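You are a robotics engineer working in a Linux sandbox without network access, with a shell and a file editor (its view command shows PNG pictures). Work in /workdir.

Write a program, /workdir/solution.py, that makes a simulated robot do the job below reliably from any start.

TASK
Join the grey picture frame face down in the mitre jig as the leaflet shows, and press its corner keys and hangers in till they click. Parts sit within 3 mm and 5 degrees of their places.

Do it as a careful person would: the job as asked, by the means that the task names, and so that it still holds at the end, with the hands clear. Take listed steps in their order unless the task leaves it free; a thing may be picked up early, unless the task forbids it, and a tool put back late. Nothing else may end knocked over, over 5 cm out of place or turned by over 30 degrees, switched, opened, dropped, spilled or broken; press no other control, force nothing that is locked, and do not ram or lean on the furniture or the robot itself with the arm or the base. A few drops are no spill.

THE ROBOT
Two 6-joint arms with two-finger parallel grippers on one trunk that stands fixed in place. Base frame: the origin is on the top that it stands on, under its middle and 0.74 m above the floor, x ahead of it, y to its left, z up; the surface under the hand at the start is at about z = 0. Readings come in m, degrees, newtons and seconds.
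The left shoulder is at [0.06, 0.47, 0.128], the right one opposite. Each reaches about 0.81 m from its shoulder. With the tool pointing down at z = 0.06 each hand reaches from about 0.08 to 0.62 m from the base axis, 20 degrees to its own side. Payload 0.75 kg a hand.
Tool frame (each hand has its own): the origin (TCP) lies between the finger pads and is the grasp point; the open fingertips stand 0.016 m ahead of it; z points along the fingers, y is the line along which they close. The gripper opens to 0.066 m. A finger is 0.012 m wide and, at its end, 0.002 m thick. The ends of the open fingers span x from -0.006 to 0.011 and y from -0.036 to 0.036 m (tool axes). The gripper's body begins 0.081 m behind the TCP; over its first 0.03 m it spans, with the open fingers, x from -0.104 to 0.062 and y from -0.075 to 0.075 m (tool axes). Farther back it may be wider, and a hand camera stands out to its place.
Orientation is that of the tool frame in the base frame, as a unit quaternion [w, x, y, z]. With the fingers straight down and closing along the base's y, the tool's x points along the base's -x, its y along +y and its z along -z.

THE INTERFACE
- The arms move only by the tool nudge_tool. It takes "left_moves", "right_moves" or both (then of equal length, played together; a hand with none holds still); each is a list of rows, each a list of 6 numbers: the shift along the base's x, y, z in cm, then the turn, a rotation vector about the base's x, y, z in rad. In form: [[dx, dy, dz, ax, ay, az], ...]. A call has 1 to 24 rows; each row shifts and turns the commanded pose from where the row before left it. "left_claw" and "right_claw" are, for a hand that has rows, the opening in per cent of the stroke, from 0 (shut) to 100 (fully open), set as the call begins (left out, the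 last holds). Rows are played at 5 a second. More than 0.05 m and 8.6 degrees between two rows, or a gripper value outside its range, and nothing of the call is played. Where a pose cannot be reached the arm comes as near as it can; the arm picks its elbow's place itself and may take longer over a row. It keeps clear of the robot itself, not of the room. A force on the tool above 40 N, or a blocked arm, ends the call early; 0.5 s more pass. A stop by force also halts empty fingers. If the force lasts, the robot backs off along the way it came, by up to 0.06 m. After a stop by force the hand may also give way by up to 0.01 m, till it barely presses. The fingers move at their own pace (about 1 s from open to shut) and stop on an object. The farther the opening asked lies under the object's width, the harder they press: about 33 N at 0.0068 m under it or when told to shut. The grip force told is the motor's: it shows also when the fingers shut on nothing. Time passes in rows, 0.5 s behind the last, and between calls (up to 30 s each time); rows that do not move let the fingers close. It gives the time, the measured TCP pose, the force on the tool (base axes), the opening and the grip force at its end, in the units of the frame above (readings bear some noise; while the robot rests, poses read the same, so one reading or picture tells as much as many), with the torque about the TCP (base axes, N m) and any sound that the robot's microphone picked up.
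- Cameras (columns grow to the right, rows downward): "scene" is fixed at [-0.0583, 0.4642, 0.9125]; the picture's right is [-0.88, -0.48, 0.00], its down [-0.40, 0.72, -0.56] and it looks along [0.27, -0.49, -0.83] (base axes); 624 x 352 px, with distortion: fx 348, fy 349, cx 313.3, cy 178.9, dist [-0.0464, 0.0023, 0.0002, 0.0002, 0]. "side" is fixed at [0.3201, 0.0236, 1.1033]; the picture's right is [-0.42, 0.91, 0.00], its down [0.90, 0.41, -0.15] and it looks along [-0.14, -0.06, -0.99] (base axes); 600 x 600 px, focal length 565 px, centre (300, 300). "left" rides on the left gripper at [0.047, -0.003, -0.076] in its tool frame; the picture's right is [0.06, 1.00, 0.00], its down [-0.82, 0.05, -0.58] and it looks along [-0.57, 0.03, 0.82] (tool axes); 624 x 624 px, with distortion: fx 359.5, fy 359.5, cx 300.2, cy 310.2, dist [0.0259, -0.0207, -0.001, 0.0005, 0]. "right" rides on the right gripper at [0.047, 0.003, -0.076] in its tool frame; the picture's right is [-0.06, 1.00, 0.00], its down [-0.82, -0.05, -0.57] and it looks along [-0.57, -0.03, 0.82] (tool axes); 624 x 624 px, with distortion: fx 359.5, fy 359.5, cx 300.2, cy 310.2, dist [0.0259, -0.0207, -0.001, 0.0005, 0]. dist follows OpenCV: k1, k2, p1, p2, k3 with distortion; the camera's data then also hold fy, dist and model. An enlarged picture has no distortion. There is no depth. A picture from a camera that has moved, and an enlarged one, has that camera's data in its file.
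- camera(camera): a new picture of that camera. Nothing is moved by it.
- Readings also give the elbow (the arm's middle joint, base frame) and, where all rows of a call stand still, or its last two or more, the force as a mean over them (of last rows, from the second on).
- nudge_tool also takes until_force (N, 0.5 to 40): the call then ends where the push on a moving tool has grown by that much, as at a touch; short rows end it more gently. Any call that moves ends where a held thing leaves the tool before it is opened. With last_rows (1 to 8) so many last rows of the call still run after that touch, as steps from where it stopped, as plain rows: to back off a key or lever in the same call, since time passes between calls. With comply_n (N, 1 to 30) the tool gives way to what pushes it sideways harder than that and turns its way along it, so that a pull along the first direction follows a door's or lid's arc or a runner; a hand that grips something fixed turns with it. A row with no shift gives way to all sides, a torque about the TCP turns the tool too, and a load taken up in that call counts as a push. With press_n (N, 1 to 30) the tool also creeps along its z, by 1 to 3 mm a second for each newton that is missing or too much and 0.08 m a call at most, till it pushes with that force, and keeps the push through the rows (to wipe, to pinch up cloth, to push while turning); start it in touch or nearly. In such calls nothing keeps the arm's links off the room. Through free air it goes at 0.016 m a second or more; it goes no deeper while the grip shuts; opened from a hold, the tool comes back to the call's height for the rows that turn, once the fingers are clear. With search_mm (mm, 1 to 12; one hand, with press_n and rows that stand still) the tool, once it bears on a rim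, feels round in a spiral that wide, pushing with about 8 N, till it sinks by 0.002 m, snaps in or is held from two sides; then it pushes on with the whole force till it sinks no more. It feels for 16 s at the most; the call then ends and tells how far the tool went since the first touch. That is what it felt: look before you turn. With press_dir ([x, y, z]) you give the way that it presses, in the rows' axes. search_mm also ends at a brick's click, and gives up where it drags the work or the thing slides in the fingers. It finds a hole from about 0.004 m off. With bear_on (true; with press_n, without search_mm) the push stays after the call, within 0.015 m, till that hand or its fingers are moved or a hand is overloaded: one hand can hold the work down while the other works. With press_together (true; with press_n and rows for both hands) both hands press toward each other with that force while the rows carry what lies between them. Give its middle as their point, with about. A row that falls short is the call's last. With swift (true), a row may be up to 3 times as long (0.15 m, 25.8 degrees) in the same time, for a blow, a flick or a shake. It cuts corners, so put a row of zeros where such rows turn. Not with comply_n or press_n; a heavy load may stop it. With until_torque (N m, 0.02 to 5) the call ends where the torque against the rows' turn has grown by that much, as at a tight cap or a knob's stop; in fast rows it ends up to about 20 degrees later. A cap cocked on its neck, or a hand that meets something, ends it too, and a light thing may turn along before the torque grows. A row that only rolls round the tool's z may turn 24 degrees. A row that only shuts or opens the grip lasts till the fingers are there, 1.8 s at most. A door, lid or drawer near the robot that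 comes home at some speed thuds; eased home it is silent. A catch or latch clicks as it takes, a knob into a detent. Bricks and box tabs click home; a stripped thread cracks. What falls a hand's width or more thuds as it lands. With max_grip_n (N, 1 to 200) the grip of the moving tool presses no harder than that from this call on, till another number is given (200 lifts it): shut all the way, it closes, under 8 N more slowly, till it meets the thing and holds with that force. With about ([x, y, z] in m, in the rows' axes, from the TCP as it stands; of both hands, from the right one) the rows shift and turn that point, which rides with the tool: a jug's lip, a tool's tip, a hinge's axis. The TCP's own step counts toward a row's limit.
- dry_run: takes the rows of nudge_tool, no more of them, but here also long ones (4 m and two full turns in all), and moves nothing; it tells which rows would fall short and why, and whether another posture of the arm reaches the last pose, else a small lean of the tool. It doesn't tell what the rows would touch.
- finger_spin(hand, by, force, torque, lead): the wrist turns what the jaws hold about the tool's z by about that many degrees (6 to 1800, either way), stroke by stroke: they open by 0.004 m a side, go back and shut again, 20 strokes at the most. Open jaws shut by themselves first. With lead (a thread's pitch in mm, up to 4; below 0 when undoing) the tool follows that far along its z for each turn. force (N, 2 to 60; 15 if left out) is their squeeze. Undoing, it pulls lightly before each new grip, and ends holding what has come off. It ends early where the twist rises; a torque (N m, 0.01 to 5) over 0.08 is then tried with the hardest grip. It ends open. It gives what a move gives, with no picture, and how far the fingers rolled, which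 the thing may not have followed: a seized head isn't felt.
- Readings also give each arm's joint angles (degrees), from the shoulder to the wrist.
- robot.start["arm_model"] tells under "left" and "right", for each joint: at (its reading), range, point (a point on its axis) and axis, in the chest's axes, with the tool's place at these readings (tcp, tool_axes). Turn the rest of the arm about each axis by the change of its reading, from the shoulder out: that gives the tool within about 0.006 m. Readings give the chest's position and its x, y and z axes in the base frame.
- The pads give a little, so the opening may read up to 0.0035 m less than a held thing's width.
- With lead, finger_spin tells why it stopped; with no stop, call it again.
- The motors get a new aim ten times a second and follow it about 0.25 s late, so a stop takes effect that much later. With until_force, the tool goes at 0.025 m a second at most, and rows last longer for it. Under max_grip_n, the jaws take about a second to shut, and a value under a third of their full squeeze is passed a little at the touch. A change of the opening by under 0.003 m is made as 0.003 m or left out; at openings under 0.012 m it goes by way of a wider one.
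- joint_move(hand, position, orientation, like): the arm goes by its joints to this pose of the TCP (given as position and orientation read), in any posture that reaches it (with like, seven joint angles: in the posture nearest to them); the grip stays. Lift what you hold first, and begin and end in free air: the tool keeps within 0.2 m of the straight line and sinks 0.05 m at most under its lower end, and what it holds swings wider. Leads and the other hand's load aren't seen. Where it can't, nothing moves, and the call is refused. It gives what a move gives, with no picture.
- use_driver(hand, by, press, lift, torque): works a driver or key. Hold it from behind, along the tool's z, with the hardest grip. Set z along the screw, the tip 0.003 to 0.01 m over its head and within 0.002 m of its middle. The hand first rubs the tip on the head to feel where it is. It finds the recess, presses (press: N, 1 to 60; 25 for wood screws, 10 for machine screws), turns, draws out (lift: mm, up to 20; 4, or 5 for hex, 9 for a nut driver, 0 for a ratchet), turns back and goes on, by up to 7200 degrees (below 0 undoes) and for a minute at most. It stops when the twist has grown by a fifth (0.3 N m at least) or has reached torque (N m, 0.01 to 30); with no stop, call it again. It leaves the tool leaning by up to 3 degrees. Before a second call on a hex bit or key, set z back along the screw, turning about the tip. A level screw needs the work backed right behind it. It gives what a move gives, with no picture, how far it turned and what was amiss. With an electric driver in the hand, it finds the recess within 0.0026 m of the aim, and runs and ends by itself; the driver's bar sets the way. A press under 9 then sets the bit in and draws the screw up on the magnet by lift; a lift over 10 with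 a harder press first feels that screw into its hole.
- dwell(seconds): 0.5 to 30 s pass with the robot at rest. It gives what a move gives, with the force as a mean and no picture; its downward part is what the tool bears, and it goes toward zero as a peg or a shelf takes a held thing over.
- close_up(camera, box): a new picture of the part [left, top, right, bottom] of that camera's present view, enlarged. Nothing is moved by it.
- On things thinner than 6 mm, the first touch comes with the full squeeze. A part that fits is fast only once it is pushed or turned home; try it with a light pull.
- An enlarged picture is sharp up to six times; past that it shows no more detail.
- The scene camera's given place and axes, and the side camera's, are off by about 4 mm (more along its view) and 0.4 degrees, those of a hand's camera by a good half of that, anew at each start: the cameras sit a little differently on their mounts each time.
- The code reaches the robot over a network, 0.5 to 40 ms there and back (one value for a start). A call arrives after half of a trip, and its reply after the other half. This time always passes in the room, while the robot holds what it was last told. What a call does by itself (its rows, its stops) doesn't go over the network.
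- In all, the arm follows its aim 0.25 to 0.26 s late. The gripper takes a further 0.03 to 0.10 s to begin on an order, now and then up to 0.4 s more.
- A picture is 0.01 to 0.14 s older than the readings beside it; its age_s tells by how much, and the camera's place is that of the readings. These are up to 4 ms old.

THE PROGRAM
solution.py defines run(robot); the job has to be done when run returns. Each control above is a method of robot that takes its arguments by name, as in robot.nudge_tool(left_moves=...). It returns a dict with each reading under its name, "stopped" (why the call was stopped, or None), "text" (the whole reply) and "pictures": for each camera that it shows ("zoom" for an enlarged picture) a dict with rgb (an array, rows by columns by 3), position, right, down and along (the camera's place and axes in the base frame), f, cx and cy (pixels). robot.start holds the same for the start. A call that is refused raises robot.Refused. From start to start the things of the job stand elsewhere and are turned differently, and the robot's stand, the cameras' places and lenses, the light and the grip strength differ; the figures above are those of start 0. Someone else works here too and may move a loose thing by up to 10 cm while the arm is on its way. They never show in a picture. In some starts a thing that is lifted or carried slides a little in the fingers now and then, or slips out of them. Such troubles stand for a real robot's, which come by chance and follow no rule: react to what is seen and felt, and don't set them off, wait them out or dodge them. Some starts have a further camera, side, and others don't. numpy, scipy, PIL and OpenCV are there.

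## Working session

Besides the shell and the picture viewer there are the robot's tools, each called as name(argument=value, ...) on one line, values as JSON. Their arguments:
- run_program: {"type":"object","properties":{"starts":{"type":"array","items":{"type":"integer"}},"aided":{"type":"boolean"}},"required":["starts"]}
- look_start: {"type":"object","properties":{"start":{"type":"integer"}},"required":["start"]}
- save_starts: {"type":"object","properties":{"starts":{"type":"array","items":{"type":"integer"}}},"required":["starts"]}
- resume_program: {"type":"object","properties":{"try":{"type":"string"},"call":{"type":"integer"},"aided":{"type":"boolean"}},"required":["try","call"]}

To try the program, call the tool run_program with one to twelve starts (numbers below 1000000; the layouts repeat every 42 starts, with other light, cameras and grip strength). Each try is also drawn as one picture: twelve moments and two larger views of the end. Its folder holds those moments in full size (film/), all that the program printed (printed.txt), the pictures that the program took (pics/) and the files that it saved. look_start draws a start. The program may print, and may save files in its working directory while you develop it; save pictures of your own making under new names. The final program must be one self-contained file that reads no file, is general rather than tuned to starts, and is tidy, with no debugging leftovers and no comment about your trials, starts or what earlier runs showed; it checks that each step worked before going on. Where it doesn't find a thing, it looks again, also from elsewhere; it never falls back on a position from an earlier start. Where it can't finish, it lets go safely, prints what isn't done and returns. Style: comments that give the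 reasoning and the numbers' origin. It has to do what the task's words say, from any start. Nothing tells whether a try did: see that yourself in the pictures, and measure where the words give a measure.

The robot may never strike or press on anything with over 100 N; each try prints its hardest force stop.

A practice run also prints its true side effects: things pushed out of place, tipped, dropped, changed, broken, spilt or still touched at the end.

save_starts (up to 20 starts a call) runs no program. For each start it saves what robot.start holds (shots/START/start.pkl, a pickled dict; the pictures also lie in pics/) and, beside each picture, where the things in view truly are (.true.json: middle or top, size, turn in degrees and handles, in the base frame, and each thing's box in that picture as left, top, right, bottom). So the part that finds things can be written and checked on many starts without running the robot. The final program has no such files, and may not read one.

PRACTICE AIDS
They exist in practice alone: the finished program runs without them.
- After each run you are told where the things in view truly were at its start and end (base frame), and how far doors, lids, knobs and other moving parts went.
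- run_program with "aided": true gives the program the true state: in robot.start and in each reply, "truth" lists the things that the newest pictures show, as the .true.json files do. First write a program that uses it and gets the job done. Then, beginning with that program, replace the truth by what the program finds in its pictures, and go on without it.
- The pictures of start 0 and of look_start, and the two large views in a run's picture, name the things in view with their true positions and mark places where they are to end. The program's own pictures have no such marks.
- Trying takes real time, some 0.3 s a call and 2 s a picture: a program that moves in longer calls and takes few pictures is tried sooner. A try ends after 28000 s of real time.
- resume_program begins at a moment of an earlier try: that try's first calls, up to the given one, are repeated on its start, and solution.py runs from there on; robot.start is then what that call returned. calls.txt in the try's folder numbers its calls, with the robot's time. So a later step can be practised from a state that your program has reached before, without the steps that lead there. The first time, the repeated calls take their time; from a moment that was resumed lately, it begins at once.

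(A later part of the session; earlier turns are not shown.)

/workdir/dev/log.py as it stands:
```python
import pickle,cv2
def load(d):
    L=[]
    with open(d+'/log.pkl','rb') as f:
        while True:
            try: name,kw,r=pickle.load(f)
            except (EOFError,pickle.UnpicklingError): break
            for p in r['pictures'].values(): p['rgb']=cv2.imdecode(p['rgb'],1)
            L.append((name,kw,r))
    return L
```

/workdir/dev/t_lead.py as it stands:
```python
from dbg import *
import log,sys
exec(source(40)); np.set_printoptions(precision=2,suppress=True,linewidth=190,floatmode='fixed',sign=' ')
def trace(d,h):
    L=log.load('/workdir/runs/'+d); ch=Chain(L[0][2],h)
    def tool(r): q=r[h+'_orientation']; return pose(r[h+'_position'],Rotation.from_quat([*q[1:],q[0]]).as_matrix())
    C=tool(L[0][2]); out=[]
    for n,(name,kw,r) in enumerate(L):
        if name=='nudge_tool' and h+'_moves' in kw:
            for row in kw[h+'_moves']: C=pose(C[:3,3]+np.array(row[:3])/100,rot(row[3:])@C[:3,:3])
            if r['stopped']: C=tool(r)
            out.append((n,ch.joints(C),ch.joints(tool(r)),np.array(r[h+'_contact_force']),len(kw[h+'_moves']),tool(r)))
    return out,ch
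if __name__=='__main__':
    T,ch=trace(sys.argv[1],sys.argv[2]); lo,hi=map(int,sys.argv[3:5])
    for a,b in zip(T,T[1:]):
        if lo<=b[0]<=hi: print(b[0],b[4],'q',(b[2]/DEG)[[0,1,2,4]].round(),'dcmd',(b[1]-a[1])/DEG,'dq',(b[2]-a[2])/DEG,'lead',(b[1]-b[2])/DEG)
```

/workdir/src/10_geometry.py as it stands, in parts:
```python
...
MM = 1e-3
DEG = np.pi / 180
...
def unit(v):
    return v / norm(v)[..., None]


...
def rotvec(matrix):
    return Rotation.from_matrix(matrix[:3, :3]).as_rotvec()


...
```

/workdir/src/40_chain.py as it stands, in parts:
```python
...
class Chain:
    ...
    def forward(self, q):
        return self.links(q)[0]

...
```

```bash
cd /workdir/dev; cat > t_lead2.py <<'E'
from t_lead import *
d,h=sys.argv[1:3]; lo,hi=map(int,sys.argv[3:5])
L=log.load('/workdir/runs/'+d); T,ch=trace(d,h); rows=[]
def jac(q):
    A=ch.forward(q); return np.array([np.r_[(B-A)[:3,3],rotvec(B[:3,:3]@A[:3,:3].T)] for B in ch.forward(q+1e-5*np.eye(6))]).T/1e-5
for a,b in zip(T,T[1:]):
    r=L[b[0]][2]; tau=-jac(b[2]).T@np.r_[r[h+'_contact_force'],r[h+'_ft_torque']]
    A,B=ch.forward(a[1]),ch.forward(b[1]); dc=(B-A)[:3,3]/MM; dm=(b[5]-a[5])[:3,3]/MM
    out=unit((b[5][:3,3]-ch.shoulder)*[1,1,0]); F=np.array([out,np.cross(Z,out),Z])
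    if lo<=b[0]<=hi: print(b[0],'dt %.1f'%(r['time_s']-L[a[0]][2]['time_s']),'cmd',F@dc,'moved',F@dm,'lead',F@(B-b[5])[:3,3]/MM,'tau',tau[[0,1,2,4]],'leadq',((b[1]-b[2])/DEG)[[1,2,4]])
E
python t_lead2.py 013_start0 left 31 47;  python t_lead2.py 013_start0 left 50 72; python - <<'E'
import log
L=log.load('/workdir/runs/013_start0')
for n in (34,39,40): print(L[n][1]); print(L[n][2]['text'][:900])
E
```

```text
31 dt 4.4 cmd [ 315.77 -127.42    7.77] moved [ 317.11 -124.92   11.70] lead [ 5.81  0.64 -2.67] tau [ 0.31 -2.23 -5.95 -4.39] leadq [ 0.58 -0.16 -1.59]
33 dt 1.5 cmd [-4.94 -1.05 -8.40] moved [-1.53 -0.01 -6.80] lead [ 2.40 -0.39 -4.26] tau [ 0.26  2.81  2.68  0.91] leadq [ 0.25  0.67 -1.54]
34 dt 1.4 cmd [ 2.97 -0.91  8.33] moved [ 1.41 -0.38  7.10] lead [ 3.96 -0.92 -3.03] tau [ 0.68 -2.84 -6.18 -4.11] leadq [ 0.16  0.65 -1.93]
35 dt 1.3 cmd [-0.94  0.22 -4.02] moved [ 0.33 -1.01 -2.70] lead [ 2.70  0.32 -4.35] tau [-0.53  2.47  2.52  0.95] leadq [-0.04  1.28 -2.31]
36 dt 1.3 cmd [-0.52  2.12 -0.65] moved [-0.19  1.05 -0.50] lead [ 2.37  1.39 -4.50] tau [ 0.20  2.36  2.17  0.70] leadq [ 0.14  0.92 -1.82]
38 dt 1.6 cmd [-0.72 -0.23 -8.44] moved [ -2.21   0.98 -11.80] lead [ 3.87  0.18 -1.14] tau [-0.46  2.74  3.64  1.81] leadq [ 0.07  0.47 -1.67]
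39 dt 1.3 cmd [ 2.39 -1.72  5.95] moved [-0.62 -0.44 -0.20] lead [ 6.88 -1.09  5.01] tau [ 0.24 -2.38 -3.71 -2.02] leadq [ 0.07 -0.69 -1.03]
40 dt 1.3 cmd [ 2.24 -0.90  5.22] moved [ 3.52 -1.52  8.10] lead [ 5.61 -0.45  2.14] tau [ 0.54 -3.68 -5.63 -3.19] leadq [-0.02  0.05 -1.61]
41 dt 1.4 cmd [-2.08  0.97 -4.03] moved [-0.21  0.82 -1.40] lead [ 3.74 -0.32 -0.49] tau [-0.84  1.74  3.02  1.69] leadq [-0.03  0.50 -1.64]
42 dt 1.3 cmd [-1.52 -1.31 -9.09] moved [-1.15 -0.36 -7.70] lead [ 3.36 -1.26 -1.88] tau [-0.77  3.44  4.34  2.19] leadq [ 0.02  0.72 -1.83]
43 dt 1.3 cmd [-0.22  0.00 -1.53] moved [-0.74 -0.26 -3.50] lead [ 3.88 -1.00  0.09] tau [-0.14  5.08  6.99  3.61] leadq [ 0.09  0.17 -1.28]
44 dt 1.4 cmd [-0.66 -0.01 -9.08] moved [-0.31  0.07 -0.30] lead [ 3.53 -1.08 -8.69] tau [-1.21  8.27  6.90  2.17] leadq [ 0.83  0.50 -1.99]
45 dt 1.3 cmd [-1.10 -0.15 -7.14] moved [-0.09  0.05 -0.10] lead [  2.52  -1.28 -15.73] tau [-0.90  8.95  5.44  0.66] leadq [ 1.01  1.62 -3.39]
46 dt 1.3 cmd [-0.07  0.20 -5.77] moved [ 0.05  0.09 -0.20] lead [  2.39  -1.17 -21.30] tau [-0.99 11.55  6.31  0.25] leadq [ 1.85  1.06 -3.03]
47 dt 1.3 cmd [ 0.24 -0.15 13.60] moved [ 0.03 -0.14  0.20] lead [ 2.60 -1.18 -7.90] tau [-0.17  0.02 -4.56 -3.43] leadq [ 0.77  0.43 -1.59]
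50 dt 1.5 cmd [-0.31  0.56 10.83] moved [ 0.07 -0.27 11.20] lead [  4.85   0.23  22.20] tau [-0.44 -3.75 -0.80  1.06] leadq [-2.44  0.97 -2.04]
51 dt 1.1 cmd [ -4.12   2.78 -31.87] moved [-3.10  2.22 -5.30] lead [ 3.82  0.77 -4.37] tau [ 0.96 -2.90 -6.35 -4.27] leadq [ 0.29  0.61 -1.87]
53 dt 1.6 cmd [  3.45  -5.38 -11.20] moved [  1.31  -2.88 -13.00] lead [ 5.96 -1.71 -2.58] tau [ 0.01 -1.64 -4.91 -3.99] leadq [ 0.44  0.04 -1.85]
54 dt 1.3 cmd [ 4.27  0.07  2.49] moved [ 4.53 -0.61  1.70] lead [ 5.71 -1.03 -1.79] tau [ 0.21 -2.41 -5.65 -4.30] leadq [ 0.17  0.43 -2.18]
55 dt 1.3 cmd [-3.11  0.52 -0.72] moved [-1.46  0.29 -0.10] lead [ 4.06 -0.80 -2.41] tau [ 0.53 -2.80 -6.29 -4.33] leadq [ 0.14  0.53 -1.81]
57 dt 1.6 cmd [-1.42  0.35 -9.85] moved [-0.21  0.82 -5.30] lead [ 2.85 -1.28 -6.95] tau [-0.43  3.00  2.11  0.38] leadq [ 0.59  0.46 -1.55]
58 dt 1.3 cmd [ -1.66  -1.20 -11.91] moved [ -2.09   0.21 -12.00] lead [ 3.28 -2.68 -6.87] tau [-0.92  7.76  7.80  3.31] leadq [ 0.75  0.18 -1.43]
59 dt 1.3 cmd [-0.10 -0.67  2.86] moved [-1.61  0.62 -1.20] lead [ 4.79 -3.98 -2.81] tau [-0.55  0.80 -0.19 -0.63] leadq [ 0.55 -0.17 -1.30]
60 dt 1.4 cmd [ 3.05 -1.17 -6.52] moved [ 0.10  0.17 -0.30] lead [ 7.73 -5.32 -9.03] tau [-1.97  4.95 -0.72 -3.04] leadq [ 1.11  0.12 -2.81]
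61 dt 1.3 cmd [ 2.83 -1.32 -4.41] moved [ 0.62  0.44  0.00] lead [  9.94  -7.09 -13.44] tau [-1.93  8.62  1.95 -2.51] leadq [ 1.68 -0.01 -3.57]
62 dt 1.3 cmd [ 2.19 -1.79 -4.38] moved [ 3.34 -0.84 -1.40] lead [  8.79  -8.02 -16.43] tau [-2.00 10.25  2.39 -2.86] leadq [ 1.90  0.12 -3.54]
63 dt 1.3 cmd [-5.49  3.97 10.07] moved [-0.02 -0.22  0.20] lead [ 3.32 -3.82 -6.55] tau [-1.50  2.58 -0.08 -1.08] leadq [ 0.65  0.34 -1.60]
65 dt 1.8 cmd [  2.49   1.19  52.36] moved [-0.22 -3.71 21.20] lead [  6.05   1.09  24.61] tau [-0.16 -4.52 -2.40  0.10] leadq [-2.49  0.55 -1.64]
66 dt 1.5 cmd [  2.07   0.31  15.73] moved [  3.50   0.02  16.70] lead [  4.62   1.38  23.64] tau [-0.02 -4.57 -2.71 -0.19] leadq [-2.80  1.34 -2.24]
67 dt 1.1 cmd [ -6.93   3.36 -36.18] moved [ -6.03   4.33 -10.40] lead [ 3.73  0.38 -2.14] tau [ 0.77 -3.14 -6.38 -4.58] leadq [ 0.16  0.35 -1.46]
69 dt 1.6 cmd [ 4.26 -5.36 -8.57] moved [ 2.97 -2.24 -9.00] lead [ 5.01 -2.72 -1.71] tau [ 0.29 -2.81 -5.60 -4.34] leadq [ 0.19  0.25 -1.73]
70 dt 1.3 cmd [ 2.61  0.14  0.77] moved [ 3.28 -0.55  1.30] lead [ 4.34 -2.03 -2.24] tau [ 0.18 -3.77 -6.80 -4.87] leadq [-0.13  0.98 -2.27]
71 dt 1.3 cmd [-4.35  1.31 -2.24] moved [-4.27  1.04 -6.50] lead [ 4.27 -1.76  2.03] tau [ 0.40 -2.03 -3.21 -2.02] leadq [-0.30  0.46 -1.58]
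72 dt 1.3 cmd [ 3.50  1.74  6.77] moved [ 2.97 -1.07  8.60] lead [ 4.80  1.06  0.19] tau [ 0.55 -2.19 -4.47 -3.50] leadq [-0.25  0.76 -2.09]
{'left_moves': [[0.08676252708666454, -0.2357828981351548, 0.6412025419400114, -0.00533591453934055, -0.0032325779287334833, -0.0034747614033019], [-0.011846744129856424, -0.06586862211626701, 0.1919424852594498, -0.0006658287284403839, -0.000503819582881005, -0.002289954627261294], [0.0, 0.0, 0.0, 0.0, 0.0, 0.0], [0.0, 0.0, 0.0, 0.0, 0.0, 0.0]]}
time_s: 65.4
left_position: [0.3637, -0.035, 0.0625]
left_orientation: [0.086, 0.718, -0.683, 0.102]
left_contact_force: [-12.6, 18.7, -3.0]
left_mean force: [-12.06, 18.77, -2.28]
left_ft_torque: [-0.34, -0.23, 0.0]
left_opening: 0.0273
left_finger_force: 33.2
left_joint angles: [56.7, 42.5, 0.0, 57.8, 7.5, 66.1, 147.3]
left_elbow: [0.195, 0.2638, 0.3092]
right_position: [0.2658, -0.494, 0.2183]
right_orientation: [0.002, -0.031, 0.999, 0.02]
right_contact_force: [3.4, -1.1, 1.4]
right_mean force: [3.72, -0.51, 0.68]
right_ft_torque: [0.0, 0.09, 0.0]
right_opening: 0.0659
right_finger_force: 0.0
right_joint angles: [-8.9, -28.7, 0.0, 119.1, 2.3, 89.9, -12.5]
right_elbow: [-0.0308, -0.4561, 0.4199]
left joints allow a turn about the tool's z of: [320.0, -20.0]
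chest position: [0.0, 0.0, 0.1281]
chest axes: [[1.0, 0.0, 0.0], [0.0, 1.0, 0.0], [0.0, 0.0, 1.0]]
{'left_moves': [[-0.007933462483167286, -0.18954179941102905, 0.34412291265711326, 1.9941022430444127e-05, -0.007491615096224414, -0.0014841748527261792], [-0.01567819879219612, -0.10382699613976504, 0.25101990091326576, -0.0004506800182354048, -0.0010588029685559457, 0.0023096674307316032], [0.0, 0.0, 0.0, 0.0, 0.0, 0.0], [0.0, 0.0, 0.0, 0.0, 0.0, 0.0]]}
time_s: 70.9
left_position: [0.3628, -0.0324, 0.0473]
left_orientation: [0.083, 0.718, -0.683, 0.103]
left_contact_force: [-6.4, 9.7, -3.1]
left_mean force: [-6.12, 10.19, -3.38]
left_ft_torque: [-0.32, -0.2, 0.04]
left_opening: 0.0273
left_finger_force: 32.9
left_joint angles: [56.7, 42.6, 0.0, 60.5, 7.3, 63.3, 147.0]
left_elbow: [0.1961, 0.264, 0.308]
right_position: [0.2657, -0.494, 0.2184]
right_orientation: [0.003, -0.032, 0.999, 0.02]
right_contact_force: [3.9, 0.1, 0.0]
right_mean force: [3.37, -0.89, 0.59]
right_ft_torque: [0.01, 0.07, 0.04]
right_opening: 0.0659
right_finger_force: 0.1
right_joint angles: [-8.9, -28.8, 0.0, 119.1, 2.3, 89.9, -12.5]
right_elbow: [-0.0308, -0.4561, 0.4199]
left joints allow a turn about the tool's z of: [320.0, -20.0]
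chest position: [0.0, 0.0, 0.1281]
chest axes: [[1.0, 0.0, 0.0], [0.0, 1.0, 0.0], [0.0, 0.0, 1.0]]
{'left_moves': [[0.01968330209054514, -0.12029472485202905, 0.2608356687114871, -0.002715888537486925, -0.0005617701613186612, 0.0021658798411367166], [0.01841644234631956, -0.1185282149357661, 0.2614631093524611, -0.0027179810551514064, -0.0005551561339912017, 0.002161959349065446], [0.0, 0.0, 0.0, 0.0, 0.0, 0.0], [0.0, 0.0, 0.0, 0.0, 0.0, 0.0]]}
time_s: 72.2
left_position: [0.3633, -0.0362, 0.0554]
left_orientation: [0.084, 0.721, -0.68, 0.106]
left_contact_force: [-9.7, 14.4, -4.8]
left_mean force: [-8.41, 14.49, -3.83]
left_ft_torque: [-0.37, -0.18, 0.0]
left_opening: 0.0273
left_finger_force: 32.3
left_joint angles: [56.9, 42.6, 0.0, 59.1, 7.2, 64.2, 147.9]
left_elbow: [0.195, 0.2632, 0.3091]
right_position: [0.2657, -0.494, 0.2185]
right_orientation: [0.003, -0.032, 0.999, 0.02]
right_contact_force: [3.0, -0.7, -0.2]
right_mean force: [3.19, -0.25, 0.16]
right_ft_torque: [0.0, 0.04, 0.01]
right_opening: 0.0659
right_finger_force: 0.0
right_joint angles: [-8.9, -28.8, 0.0, 119.1, 2.3, 89.9, -12.5]
right_elbow: [-0.0308, -0.4561, 0.4199]
left joints allow a turn about the tool's z of: [320.0, -20.0]
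chest position: [0.0, 0.0, 0.1281]
chest axes: [[1.0, 0.0, 0.0], [0.0, 1.0, 0.0], [0.0, 0.0, 1.0]]
```

```bash
cd /workdir && ls && ls src dev && wc -l src/* && cat build.py
```

```text
build.py
dev
pics
runs
shots
solution.py
src
src_old
start0
dev:
__pycache__
dbg.py
e_job.py
e_noise.py
e_survey.py
head.py
jigviews.pkl
k.txt
kin.pkl
lib0.py
log.py
m.png
m2.png
m3.png
mont.py
plan.txt
rect.py
s1.png
s2.png
sheet.py
show.py
stat.pkl
t_cal.py
t_cal2.py
t_col.py
t_disc.py
t_fin.py
t_fin2.py
t_fin3.py
t_fin4.py
t_fin5.py
t_fr.py
t_fr2.py
t_id.py
t_id2.py
t_id3.py
t_id4.py
t_jig.py
t_jig2.py
t_k4.py
t_kf.py
t_kf2.py
t_kin.py
t_kin2.py
t_kin3.py
t_lead.py
t_lead2.py
t_lm.py
t_obs.py
t_parts.py
t_parts2.py
t_plan.py
t_stat.py
tab.py
tune.py
v.py

src:
10_geometry.py
20_shapes.py
25_models.py
30_vision.py
40_chain.py
45_calibration.py
47_relief.py
50_arm.py
55_search.py
60_bench.py
70_planning.py
80_job.py
   94 src/10_geometry.py
  104 src/20_shapes.py
   84 src/25_models.py
  170 src/30_vision.py
   61 src/40_chain.py
   80 src/45_calibration.py
   49 src/47_relief.py
  193 src/50_arm.py
   72 src/55_search.py
  196 src/60_bench.py
   97 src/70_planning.py
  319 src/80_job.py
 1519 total
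import sys,glob,re
src=''.join(open(f).read() for f in sorted(glob.glob('/workdir/src/*.py')))
if len(sys.argv)>1:
    src+='\n\n'+open('/workdir/dev/head.py').read()+open('/workdir/dev/'+sys.argv[1]+'.py').read()
else:
    src=''.join(l for l in src.splitlines(True) if not l.rstrip().endswith('#DBG'))
compile(src,'solution.py','exec'); open('/workdir/solution.py','w').write(src); print(len(src.splitlines()),'lines')
```

```bash
cd /workdir && cat src/50_arm.py
```

```text
# ----------------------------------------------------------------------------- moving an arm

# The hand pointing straight down, with its camera towards the robot.
DOWN = np.diag([-1.0, 1.0, -1.0])


class Arm:
    """One arm. Friction leaves each joint a dead band, which every move takes up beforehand."""

    SUBSETS = np.array(list(itertools.product((1, 0), repeat=6))[:-1])

    def __init__(self, robot, side, calibration):
        self.robot, self.side, self.calibration = robot, side, calibration
        self.chain = calibration.chains[side]
        self.tips = inv(MOUNTS[side]) @ TIP  # the hand's frame in the camera's
        self.slack = np.zeros(6)  # how far each joint's aim lies beyond where it stands
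        self.load = None  # the part in the fingers
        self.table = None  # the table top's tones in this arm's camera
        self.clicked = False
        self.read(robot.start)

    def read(self, reply):
        w, *axis = reply[self.side + "_orientation"]
        self.q = self.chain.joints(pose(reply[self.side + "_position"], Rotation.from_quat([*axis, w]).as_matrix()))
        self.opening = reply[self.side + "_opening"]
        self.force = np.array(reply[self.side + "_contact_force"])

    def camera(self, q=None):
        return self.calibration.camera(self.side, self.q if q is None else q)

    def hand(self, q=None):
        return self.camera(q) @ self.tips

    def joints(self, hand):
        return self.calibration.joints(self.side, hand @ inv(self.tips))

    def view(self, picture):
        """The picture as a view from where the arm now stands, with the fingers blanked out."""
        view = View(picture)
        view.arm, view.q, view.pose, view.table = self, self.q, self.camera(), self.table
        view.valid[view.silhouette([solid * MM for solid in fingers(self.opening)], self.tips, 5)] = 0
        return view

    def find_fingers(self, pictures):
        """Measures where the open fingers stand in front of the camera.

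        Taking each pixel's brightest over several pictures leaves them dark on a light ground."""
        view = View(dict(pictures[0], rgb=np.max([picture["rgb"] for picture in pictures], axis=0)))
        wedges = Shape(fingers(self.opening)[::2], 1)
        view.valid *= view.silhouette([wedges.points[wedges.points[:, 2] > -32 * MM]], self.tips, 15)
        dark = np.clip((self.table[0] - 0.5 - view.tones[..., 0]) * 2, 0, 1)
        fit = fit_edges(view, wedges, self.tips, spread(3, 0.3, inv(self.tips)), mask=cv2.GaussianBlur(dark, (0, 0), 1))
        say('    fingers', self.side, '%.2f' % fit.score, difference(fit.T, self.tips) / np.r_[[MM] * 3, [DEG] * 3])  #DBG
        self.tips = fit.T

    def jacobian(self, local):
        """The change of the frame local (given in the hand's frame) for a turn of each joint."""
        now = self.hand() @ local
        return np.array([difference(T @ local, now) for T in self.hand(self.q + 1e-5 * np.eye(6))]).T / 1e-5

    def band(self):
        """Half of each joint's dead band, measured by small moves; the shoulder's grows with its load."""
        return np.array([0.16, 0.55 + 1.3 * self.chain.leverage(self.q)[0], 0.47, 0.19, 0.27, 0.23]) * DEG

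    def play(self, aims, opening=None):
        """Plays the joint aims as rows, then two still rows, in which the joints creep to rest."""
        rows = []
        poses = self.chain.forward(np.array(aims))
        for A, B in zip(poses, poses[1:]):
            row = np.r_[100 * (B - A)[:3, 3], rotvec(B[:3, :3] @ A[:3, :3].T)]
            count = 1 + int(max(norm(row[:3]) / 4.5, norm(row[3:]) / (8 * DEG)))
            rows += [(row / count).tolist()] * count
        rows += [[0.0] * 6] * 2
        claw = {} if opening is None else {self.side + "_claw": float(np.clip(100 * opening / STROKE, 0, 100))}
        for first in range(0, len(rows), 24):
            reply = self.robot.nudge_tool(**{self.side + "_moves": rows[first:first + 24]}, **claw)
            self.read(reply)
            self.clicked |= "click" in reply["text"]
            hear(reply)  #DBG
            if reply["stopped"]:
                self.slack = np.zeros(6)
                raise Trouble(f"the {self.side} arm was stopped: {reply['stopped']}")

    def drive(self, path, opening=None):
        """Takes the joints along a path, giving each the lead that it needs to start moving.

        Gives how far each joint's aim has ended up beyond its dead band."""
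        q, slack, band = self.q, self.slack, self.band()
        aims = [q + slack]
        for goal in path:
            q, slack = goal, np.where(abs(goal - q) > 0.01 * DEG, np.sign(goal - q) * band, slack)
            aims.append(q + slack)
        self.play(aims, opening)
        # Gravity shifts the bands as the posture changes, so a joint that has come a long way is
        # taken to be at its band's edge wherever it stands.
        lead = np.where(abs(self.q - aims[0]) > 3 * DEG, slack, aims[-1] - self.q)
        self.slack = np.clip(lead, -band, band)
        return aims[-1] - self.q - self.slack

    def grip(self, opening):
        self.play([self.q], opening)
        for _ in range(4):
            before = self.opening
            self.play([self.q])
            if abs(self.opening - before) < 0.2 * MM:
                break

    def settle(self, local, goal, tolerance, tries=8):
        """Brings the frame local (in the hand's frame) to goal, within six tolerances (mm, degrees).

        Each move lands some 0.5 mm off by chance, and more where a joint turns back, so each step
        uses those joints which promise the least error. If the aim runs 12 mm (15 N) ahead of the
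        hand, something is in the way and the push is taken back. Gives the error that is left."""
        scale, pushed = np.r_[[MM] * 3, [DEG] * 3], np.zeros(6)
        for attempt in range(tries + 1):
            error = difference(goal, self.hand() @ local) / scale
            J = self.jacobian(local) / scale[:, None]
            say('      settle', attempt, error, self.slack / DEG, '%.1f' % norm(J[:3] @ pushed), self.force)  #DBG
            if norm(J[:3] @ pushed) > 12:
                self.play(self.q - np.outer([0, 0.5, 1], pushed))
                break
            if (abs(error) < tolerance).all() or attempt == tries:
                break
            J, wanted, band = J / np.c_[tolerance], error / tolerance, self.band()
            steps = np.linalg.pinv(J * self.SUBSETS[:, None]) @ wanted * self.SUBSETS
            unsure = np.where(np.sign(steps) * self.slack > 0.5 * band, 0.05, 0.2) * band * self.SUBSETS
            step = steps[np.argmin(norm(steps @ J.T - wanted) ** 2 + norm(unsure * norm(J.T)) ** 2)]
            pushed += self.drive(self.q + np.outer([0.5, 1], step))
        return error

    def lift(self, height):
        steps = np.linspace(0, height, 2 + int(height / (10 * MM)))[1:]
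        self.drive(self.joints(shifted(self.hand(), np.outer(steps, Z))))

    def press(self):
        """Pushes straight down till it clicks. The soft arm gives 1.3 N for each mm that its aim
        lies below it, so 24 mm are some 30 N: more than a push fit takes, and short of the force stop."""
        self.clicked, start = False, self.hand()
        self.drive([self.joints(shifted(start, -3 * MM * Z))])
        rest = self.q + self.slack
        down = self.joints(shifted(self.hand(), -MM * Z)) - self.joints(self.hand())
        lead = 0
        while not self.clicked and lead - (start - self.hand())[2, 3] / MM < 21:
            self.play([rest + lead * down, rest + (lead + 4) * down])
            lead += 4
            say('      press', lead, (self.hand() - start)[:3, 3] / MM, self.force, self.clicked)  #DBG
        self.play([rest + lead * down, self.q])
        self.slack = np.zeros(6)

    def points(self, opening):
        """Points all over the hand and what it holds."""
        held = [apply(self.load.T, self.load.shape.corners), apply(self.load.T, self.load.shape.points[::4])] \
            if self.load else []
        return np.vstack([*hand_points(opening), *held])

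    def travel(self, goal, relief, opening=None):
        """Straight up, over the relief with 20 mm to spare, and straight down to the hand pose goal."""
        end = self.joints(goal)
        way = self.hand(np.linspace(self.q, end, 30))
        length = norm(np.diff(way[:, :3, 3], axis=0)).sum()
        turn = sum(angle(inv(A) @ B) for A, B in zip(way, way[1:]))
        way = self.hand(np.linspace(self.q, end, 2 + int(max(length / (30 * MM), turn / (6.5 * DEG)))))
        points = np.vstack([self.points(self.opening), *hand_points(opening or self.opening)])
        heights = way[:, 2, 3] - np.minimum(relief.clearance(way, points, 20) - 20 * MM, 0)
        heights = np.minimum(np.maximum.accumulate(heights), np.maximum.accumulate(heights[::-1])[::-1])
        rise, fall = heights[0] - way[0, 2, 3], heights[-1] - way[-1, 2, 3]
        if rise > MM:
            self.lift(rise)
        over = shifted(way, np.outer(heights - way[:, 2, 3], Z))[1:]
        down = [shifted(goal, Z * h) for h in np.linspace(fall, 0, 2 + int(fall / (15 * MM)))[1:] if fall > MM]
        self.drive(self.joints(np.array([*over, *down])), opening)

    def viewpoint(self, point, distance, relief, avoid=()):
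        """A hand pose that shows point between the open fingers, from as near overhead as is easy.

        It keeps away from the camera poses in avoid. Gives its cost too."""
        outward = unit((point - self.chain.shoulder) * [1, 1, 0])
        R = (about(np.cross(outward, Z), np.radians([0, 15, 30, 45]))[:, None, None]
             @ about(Z, np.radians(np.arange(0, 360, 20)))[:, None]
             @ about(Y, np.radians([-10, 5, 20])) @ DOWN).reshape(-1, 3, 3)
        sight = unit(self.tips[:3, 3] - 0.01 * Y)
        hands = pose(point - R @ apply(inv(self.tips), sight * distance), R)
        q = self.joints(hands)
        slant = np.arccos(-(R @ self.tips[:3, :3].T @ sight)[:, 2])
        cost = self.chain.strain(q) + (slant / (25 * DEG)) ** 2 + 0.15 * norm(q - self.q) + 0.1 * q[:, 5] ** 2
        cost[relief.clearance(hands, self.points(STROKE), 20) < 20 * MM] = np.inf
        for camera in avoid:
            other = camera @ self.tips
            apart = norm((hands - other)[:, :3, 3]) / 0.1 + norm((hands - other)[:, :3, 1])
            cost += 2 * np.exp(-apart ** 2)
        return hands[np.argmin(cost)], cost.min()
```

```bash
cd /workdir && cat src/80_job.py
```

```text
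# ----------------------------------------------------------------------------- the job

class Seat:
    """Where a part belongs: its poses in the jig's frame (two if it fits either way round)."""

    def __init__(self, name, kind, shape, places, pins=()):
        self.name, self.kind, self.shape, self.places = name, kind, shape, places
        self.pins = np.reshape(pins, (-1, 3)) * MM
        self.home = False


# Tolerances for settling a frame: along its x, y, z in mm, and about them in degrees.
ROUGH, FINE, GUIDED = np.array([(1.5, 1.5, 2.5, 1.5, 1.5, 1.2), (0.5, 0.5, 1, 0.8, 0.8, 0.6), (2, 2, 1.2, 3, 3, 2)])
HAND = np.eye(4)


class Job:
    # Points to look at, for the left arm; the right arm takes their mirror images.
    SURVEY = (0.29, 0), (0.36, 0.17), (0.22, 0.25), (0.33, 0.38)

    def __init__(self, robot):
        self.bench = Bench(robot)
        self.parked, self.cameras, self.failed = set(), [], []
        # The leaflet's steps in their order: four mouldings, then the keys, then the hangers.
        corners = ("near right", -1, -1), ("far right", 1, -1), ("far left", 1, 1), ("near left", -1, 1)
        self.steps = [
            *([Seat(name, LENGTHS, shape, [place])] for name, shape, place in MOULDINGS),
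            [Seat(name + " corner key", KEYS, KEY, [placed(86 * a, 116 * b, 34, 90 * k)], KEY_PINS)
             for k, (name, a, b) in enumerate(corners)],
            [Seat(name + " hanger", HANGERS, HANGER, [placed(x, y, 34, yaw + turn) for turn in (0, 180)], HANGER_PINS)
             for name, x, y, yaw in (("far", 79, 0, 90), ("left", 0, 109, 0))]]

    # ------------------------------------------------------------------------- looking around

    def park(self, arm):
        if arm not in self.parked:
            arm.travel(pose((0.27, 0.5 * np.sign(arm.chain.shoulder[1]), 0.2), DOWN), self.bench.relief())
            self.parked.add(arm)

    def go(self, arm, hand, opening=None):
        """Travels with one arm, once the other is out of the way."""
        for other in self.bench.arms:
            if other is not arm:
                self.park(other)
        self.parked.discard(arm)
        arm.travel(hand, self.bench.relief(), opening)

    def face(self, point, distance=0.34, arms=None):
        """Brings the better placed arm to where it sees the point, from a side not tried lately."""
        relief = self.bench.relief()
        (hand, cost), arm = min(((arm.viewpoint(point, distance, relief, self.cameras[-8:]), arm)
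                                 for arm in arms or self.bench.arms), key=lambda way: way[0][1])
        if not np.isfinite(cost):
            raise Trouble("no camera can be brought over that place")
        self.go(arm, hand, STROKE)
        self.cameras.append(arm.camera())
        return arm

    def survey(self):
        """Finds the jig, the boards, the leaflet and the parts, and measures the arms against them."""
        bench, views = self.bench, []
        for arm in bench.arms:
            pictures, own = [], []
            for x, y in self.SURVEY:
                self.face(np.array([x, y * np.sign(arm.chain.shoulder[1]), 0]), arms=[arm])
                pictures.append(bench.picture(arm))
                own.append(arm.view(pictures[-1]))
            arm.table = table_tones(own)
            arm.find_fingers(pictures)
            for view in own:
                view.table = arm.table
                bench.calibrate(view)
                bench.find_landmarks(view)
            views += own
        # The first corrections were large, so the pictures are gone through again from nearer the truth.
        bench.calibration.forget()
        for view in views:
            bench.calibrate(view)
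        bench.find_leaflet(views)
        for view in views:
            bench.track(view)
            debug(bench, view)  #DBG

    def loose(self, shape):
        seated = [self.occupant(seat) for step in self.steps for seat in step]
        return [part for part in self.bench.parts if part.shape is shape and part not in seated]

    def find(self, kind, shape):
        """The loose parts of a shape. It first follows up what was glimpsed, so that the neighbours are
        known too, and searches the whole table if there is none."""
        bench = self.bench
        sweep = [np.array([x, y, 0]) for y in np.arange(-0.45, 0.46, 0.15) for x in (0.2, 0.38)]
        for _ in range(2 * len(sweep)):
            known = [part for part in bench.parts if part.kind is kind]
            hints = [hint for hint in bench.hints if hint.kind is kind and len(known) < (2 if kind is HANGERS else 4)
                     and min(norm(hint.middle - arm.chain.shoulder) for arm in bench.arms) < 0.62
                     and all(part.shape.distance(apply(inv(part.T), hint.middle)) > 10 * MM for part in known)]
            if hints:
                point = max(hints, key=lambda hint: hint.fit.score + hint.fit.match).middle
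                bench.hints = [hint for hint in bench.hints if hint.kind is not kind or norm(hint.middle - point) > 0.03]
            elif self.loose(shape):
                break
            else:
                point = max(sweep, key=lambda p: min(norm((p - camera[:3, 3])[:2]) for camera in self.cameras[-14:])
                            + 0.2 * p[1] * (1 if kind is LENGTHS else -1))
                sweep = [p for p in sweep if p is not point] or sweep
            say('  hunt', kind.name, point / MM, len(hints))  #DBG
            bench.look(self.face(point, 0.34 if kind is LENGTHS else 0.28))
        if not self.loose(shape):
            raise Trouble(f"no {kind.name} that is needed can be found")
        return self.loose(shape)

    # ------------------------------------------------------------------------- where the parts belong

    def goal(self, seat, near):
        """The seat's pose that is nearest to near; a fitting's is set by the holes as they were last seen."""
        T = min((self.bench.jig.T @ place for place in seat.places), key=lambda T: angle(inv(T) @ near))
        holes = [apply(part.T, part.shape.holes) for part in self.bench.parts]
        if len(seat.pins) and holes:
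            pins, holes = apply(T, seat.pins), np.vstack(holes)
            if len(holes):
                holes = holes[norm(holes - pins[:, None]).argmin(1)]
                if norm(holes - pins).max() < 4 * MM:
                    turn = np.cross(unit(pins[1] - pins[0]), unit(holes[1] - holes[0]))[2]
                    T = pose(holes.mean(0), about(Z, turn)) @ pose(-pins.mean(0)) @ T
        return T

    def offset(self, seat, T):
        """How far (mm) a part at T is to the side of its seat and above it, and how far (degrees) turned."""
        goal = self.goal(seat, T)
        away = (apply(T, seat.shape.middle) - apply(goal, seat.shape.middle)) / MM
        return norm(away[:2]), away[2], angle(inv(goal) @ T) / DEG

    def sits(self, seat, T):
        """Whether a moulding lies in its place, or a fitting has both pins at least started in their holes."""
        aside, above, turn = self.offset(seat, T)
        return aside < 2.5 and (abs(above) < 3 and turn < 4 if seat.kind is LENGTHS else above < 6.5 and turn < 12)

    def occupant(self, seat):
        return next((part for part in self.bench.parts if part.shape is seat.shape and self.sits(seat, part.T)), None)

    def unfinished(self):
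        """The seats that are still open, step by step."""
        steps = [[seat for seat in step if not (self.occupant(seat) and (seat.home or seat.kind is LENGTHS))]
                 for step in self.steps]
        return [step for step in steps if step]

    # ------------------------------------------------------------------------- handling

    def watch(self, arm, part):
        """Looks, and makes sure that the part is where the hand is going."""
        view = self.bench.look(arm)
        if part.view is not view:
            if part in self.bench.parts:
                self.bench.forget(part)
            raise Trouble(f"the {part.kind.name} is not where it was")

    def pick(self, part, route):
        bench, chosen = self.bench, None
        for _ in range(3):
            cost, choice = route.start(part, self.failed, chosen)
            say('  pick', part.kind.name, part.middle / MM, 'cost %.1f' % cost, *choice)  #DBG
            if not np.isfinite(cost):
                bench.forget(part)
                raise Trouble(f"no hand can take the {part.kind.name} as it lies")
            if choice == chosen:
                break
            chosen = choice
            arm, grasp, opening = bench.arms[choice[0]], route.grasps[choice[1]], route.width + (WIDE, NARROW)[choice[2]]
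            self.go(arm, shifted(part.T @ grasp, 40 * MM * Z), opening)
            self.watch(arm, part)
        arm.settle(HAND, shifted(part.T @ grasp, 18 * MM * Z), ROUGH)
        self.watch(arm, part)
        self.failed.append(part.T @ grasp)
        error = arm.settle(HAND, part.T @ grasp, ROUGH * [1, 0.7, 0.4, 1, 1, 1], 4)
        if norm(error[:3]) > 3:
            raise Trouble(f"the fingers don't get down beside the {part.kind.name}")
        arm.grip(0)
        say('  gripped %.1f' % (arm.opening / MM))  #DBG
        # The pads give, so the opening may read 3.5 mm under the width.
        if not -4.5 * MM < arm.opening - route.width < 2 * MM:
            arm.grip(opening)
            raise Trouble(f"the fingers did not close on the {part.kind.name}")
        self.failed.pop()
        bench.parts.remove(part)
        part.T, arm.load = inv(grasp), part
        arm.lift(25 * MM)
        self.check(arm)
        return arm

    def check(self, arm):
        """Looks at the part in the fingers."""
        if arm.opening < GRASPS[arm.load.kind][0] - 5 * MM:
            raise Trouble(f"the {arm.load.kind.name} has slipped out")
        self.bench.look(arm)

    def release(self, arm):
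        part, arm.load = arm.load, None
        part.T = arm.hand() @ part.T
        part.cov = level_doubt(part.shape, part.T, (2, 2) if part.kind is LENGTHS else (3, 12))
        self.bench.parts.append(part)
        arm.grip(GRASPS[part.kind][0] + NARROW + 2 * MM)
        arm.lift(35 * MM)
        self.watch(arm, part)

    def lower(self, arm, T, height, tolerance, tries=8):
        """Settles the part's middle at so many mm over where it is at T."""
        middle = pose(arm.load.shape.middle, T[:3, :3].T @ about(Z, np.arctan2(T[1, 0], T[0, 0])))
        return arm.settle(arm.load.T @ middle, shifted(T @ middle, height * MM * Z), tolerance, tries)

    def put_down(self, arm, T):
        self.lower(arm, T, 10, 2 * ROUGH)
        self.lower(arm, T, 0.5, GUIDED, 3)
        self.release(arm)

    def lay(self, arm, seat, T):
        """Lays a moulding in the jig. A short one comes down a little outside of its place, so that it
        passes the mitres of the long ones; the stops' chamfers then lead it in."""
        outward = -T[:3, 1] * MM * (seat.shape.radius < 0.1)
        self.lower(arm, shifted(T, 2.5 * outward), 23, ROUGH * 0.7)
        self.check(arm)
        self.lower(arm, shifted(T, 2.5 * outward), 16, ROUGH * 0.6, 4)
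        self.lower(arm, T, 8, GUIDED, 2)
        self.lower(arm, T, -0.5, GUIDED, 3)
        self.check(arm)
        say('  laid', np.array(self.offset(seat, arm.hand() @ arm.load.T)))  #DBG
        if not self.sits(seat, arm.hand() @ arm.load.T):
            raise Trouble(f"the {seat.name} does not go down in the jig")
        self.release(arm)

    def insert(self, arm, seat, T):
        """Starts a fitting's pins in their holes, far enough for it to stay there."""
        for _ in range(3):
            self.lower(arm, self.goal(seat, T), 12, FINE * 1.5)
            self.check(arm)
            self.lower(arm, self.goal(seat, T), 10.5, FINE)
            self.lower(arm, self.goal(seat, T), 3, GUIDED, 2)
            self.check(arm)
            say('  inserted', np.array(self.offset(seat, arm.hand() @ arm.load.T)))  #DBG
            if self.sits(seat, arm.hand() @ arm.load.T):
                return self.release(arm)
            arm.lift(8 * MM)
            self.check(arm)
        raise Trouble(f"the {seat.name} does not find its holes")

    def press(self, seat):
        bench, part = self.bench, self.occupant(seat)
        opening, presses = PRESSES[seat.kind]
        cost = effort(bench, bench.relief(but=part), part.T @ presses, opening)
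        side, index = np.unravel_index(cost.argmin(), cost.shape)
        arm = bench.arms[side]
        say('  press', seat.name, arm.side, index, '%.1f' % cost.min())  #DBG
        self.go(arm, shifted(part.T @ presses[index], 25 * MM * Z), opening)
        self.watch(arm, part)
        above = self.offset(seat, part.T)[1]
        arm.settle(HAND, shifted(self.goal(seat, part.T) @ presses[index], (above + 2) * MM * Z), ROUGH * 0.6)
        arm.press()
        seat.home = arm.clicked
        arm.lift(30 * MM)
        part.cov = part.cov + level_doubt(part.shape, part.T, (3, 5))
        self.watch(arm, part)
        say('  pressed', seat.home, np.array(self.offset(seat, part.T)))  #DBG
        if not seat.home:
            raise Trouble(f"the {seat.name} did not click")

    def advance(self, seats):
        """Takes the step one move further: presses a fitting that is started, or moves a part on."""
        bench, kind, shape = self.bench, seats[0].kind, seats[0].shape
        arm = next((arm for arm in bench.arms if arm.load), None)
        started = [seat for seat in seats if self.occupant(seat)]
        if started and not arm:
            return self.press(started[0])
        if arm and arm.load.shape is not shape:
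            kind, shape, seats = arm.load.kind, arm.load.shape, []
        parts = [] if arm else self.find(kind, shape)
        goals = [(seat, bench.jig.T @ place) for seat in seats if seat not in started for place in seat.places]
        route = Route(bench, kind, shape, [T for _, T in goals])
        if not arm:
            arm = self.pick(min(parts, key=lambda part: route.start(part, self.failed)[0]), route)
            route.relief = bench.relief()
        index = route.end(arm)
        T = route.places[index]
        say('  to', goals[index][0].name if index < len(goals) else 'rest', T[:3, 3] / MM, rotvec(T) / DEG, 'left %.1f' % route.left[index], len(route.places))  #DBG
        self.go(arm, shifted(T, (32 if kind is LENGTHS else 24) * MM * Z) @ inv(arm.load.T))
        self.check(arm)
        if index >= len(goals):
            self.put_down(arm, T)
        elif kind is LENGTHS:
            self.lay(arm, *goals[index])
        else:
            self.insert(arm, *goals[index])

    def recover(self):
        for arm in self.bench.arms:
            if arm.load and arm.opening < GRASPS[arm.load.kind][0] - 5 * MM:
                arm.load.T = arm.hand() @ arm.load.T
                arm.load.T[2, 3] = 20 * MM
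                self.bench.hints.append(arm.load)
                arm.load = None
            if arm.hand()[2, 3] < 70 * MM:
                arm.lift(25 * MM)

    def work(self):
        self.survey()
        troubles = 0
        while self.unfinished() and troubles < 6:
            try:
                stage(self)  #DBG
                self.advance(self.unfinished()[0])
            except Trouble as trouble:
                print("Trying again:", trouble)
                say('TROUBLE', trouble)  #DBG
                troubles += 1
                self.recover()
        for arm in self.bench.arms:
            self.park(arm)
        print("left:", [seat.name for step in self.unfinished() for seat in step])
```

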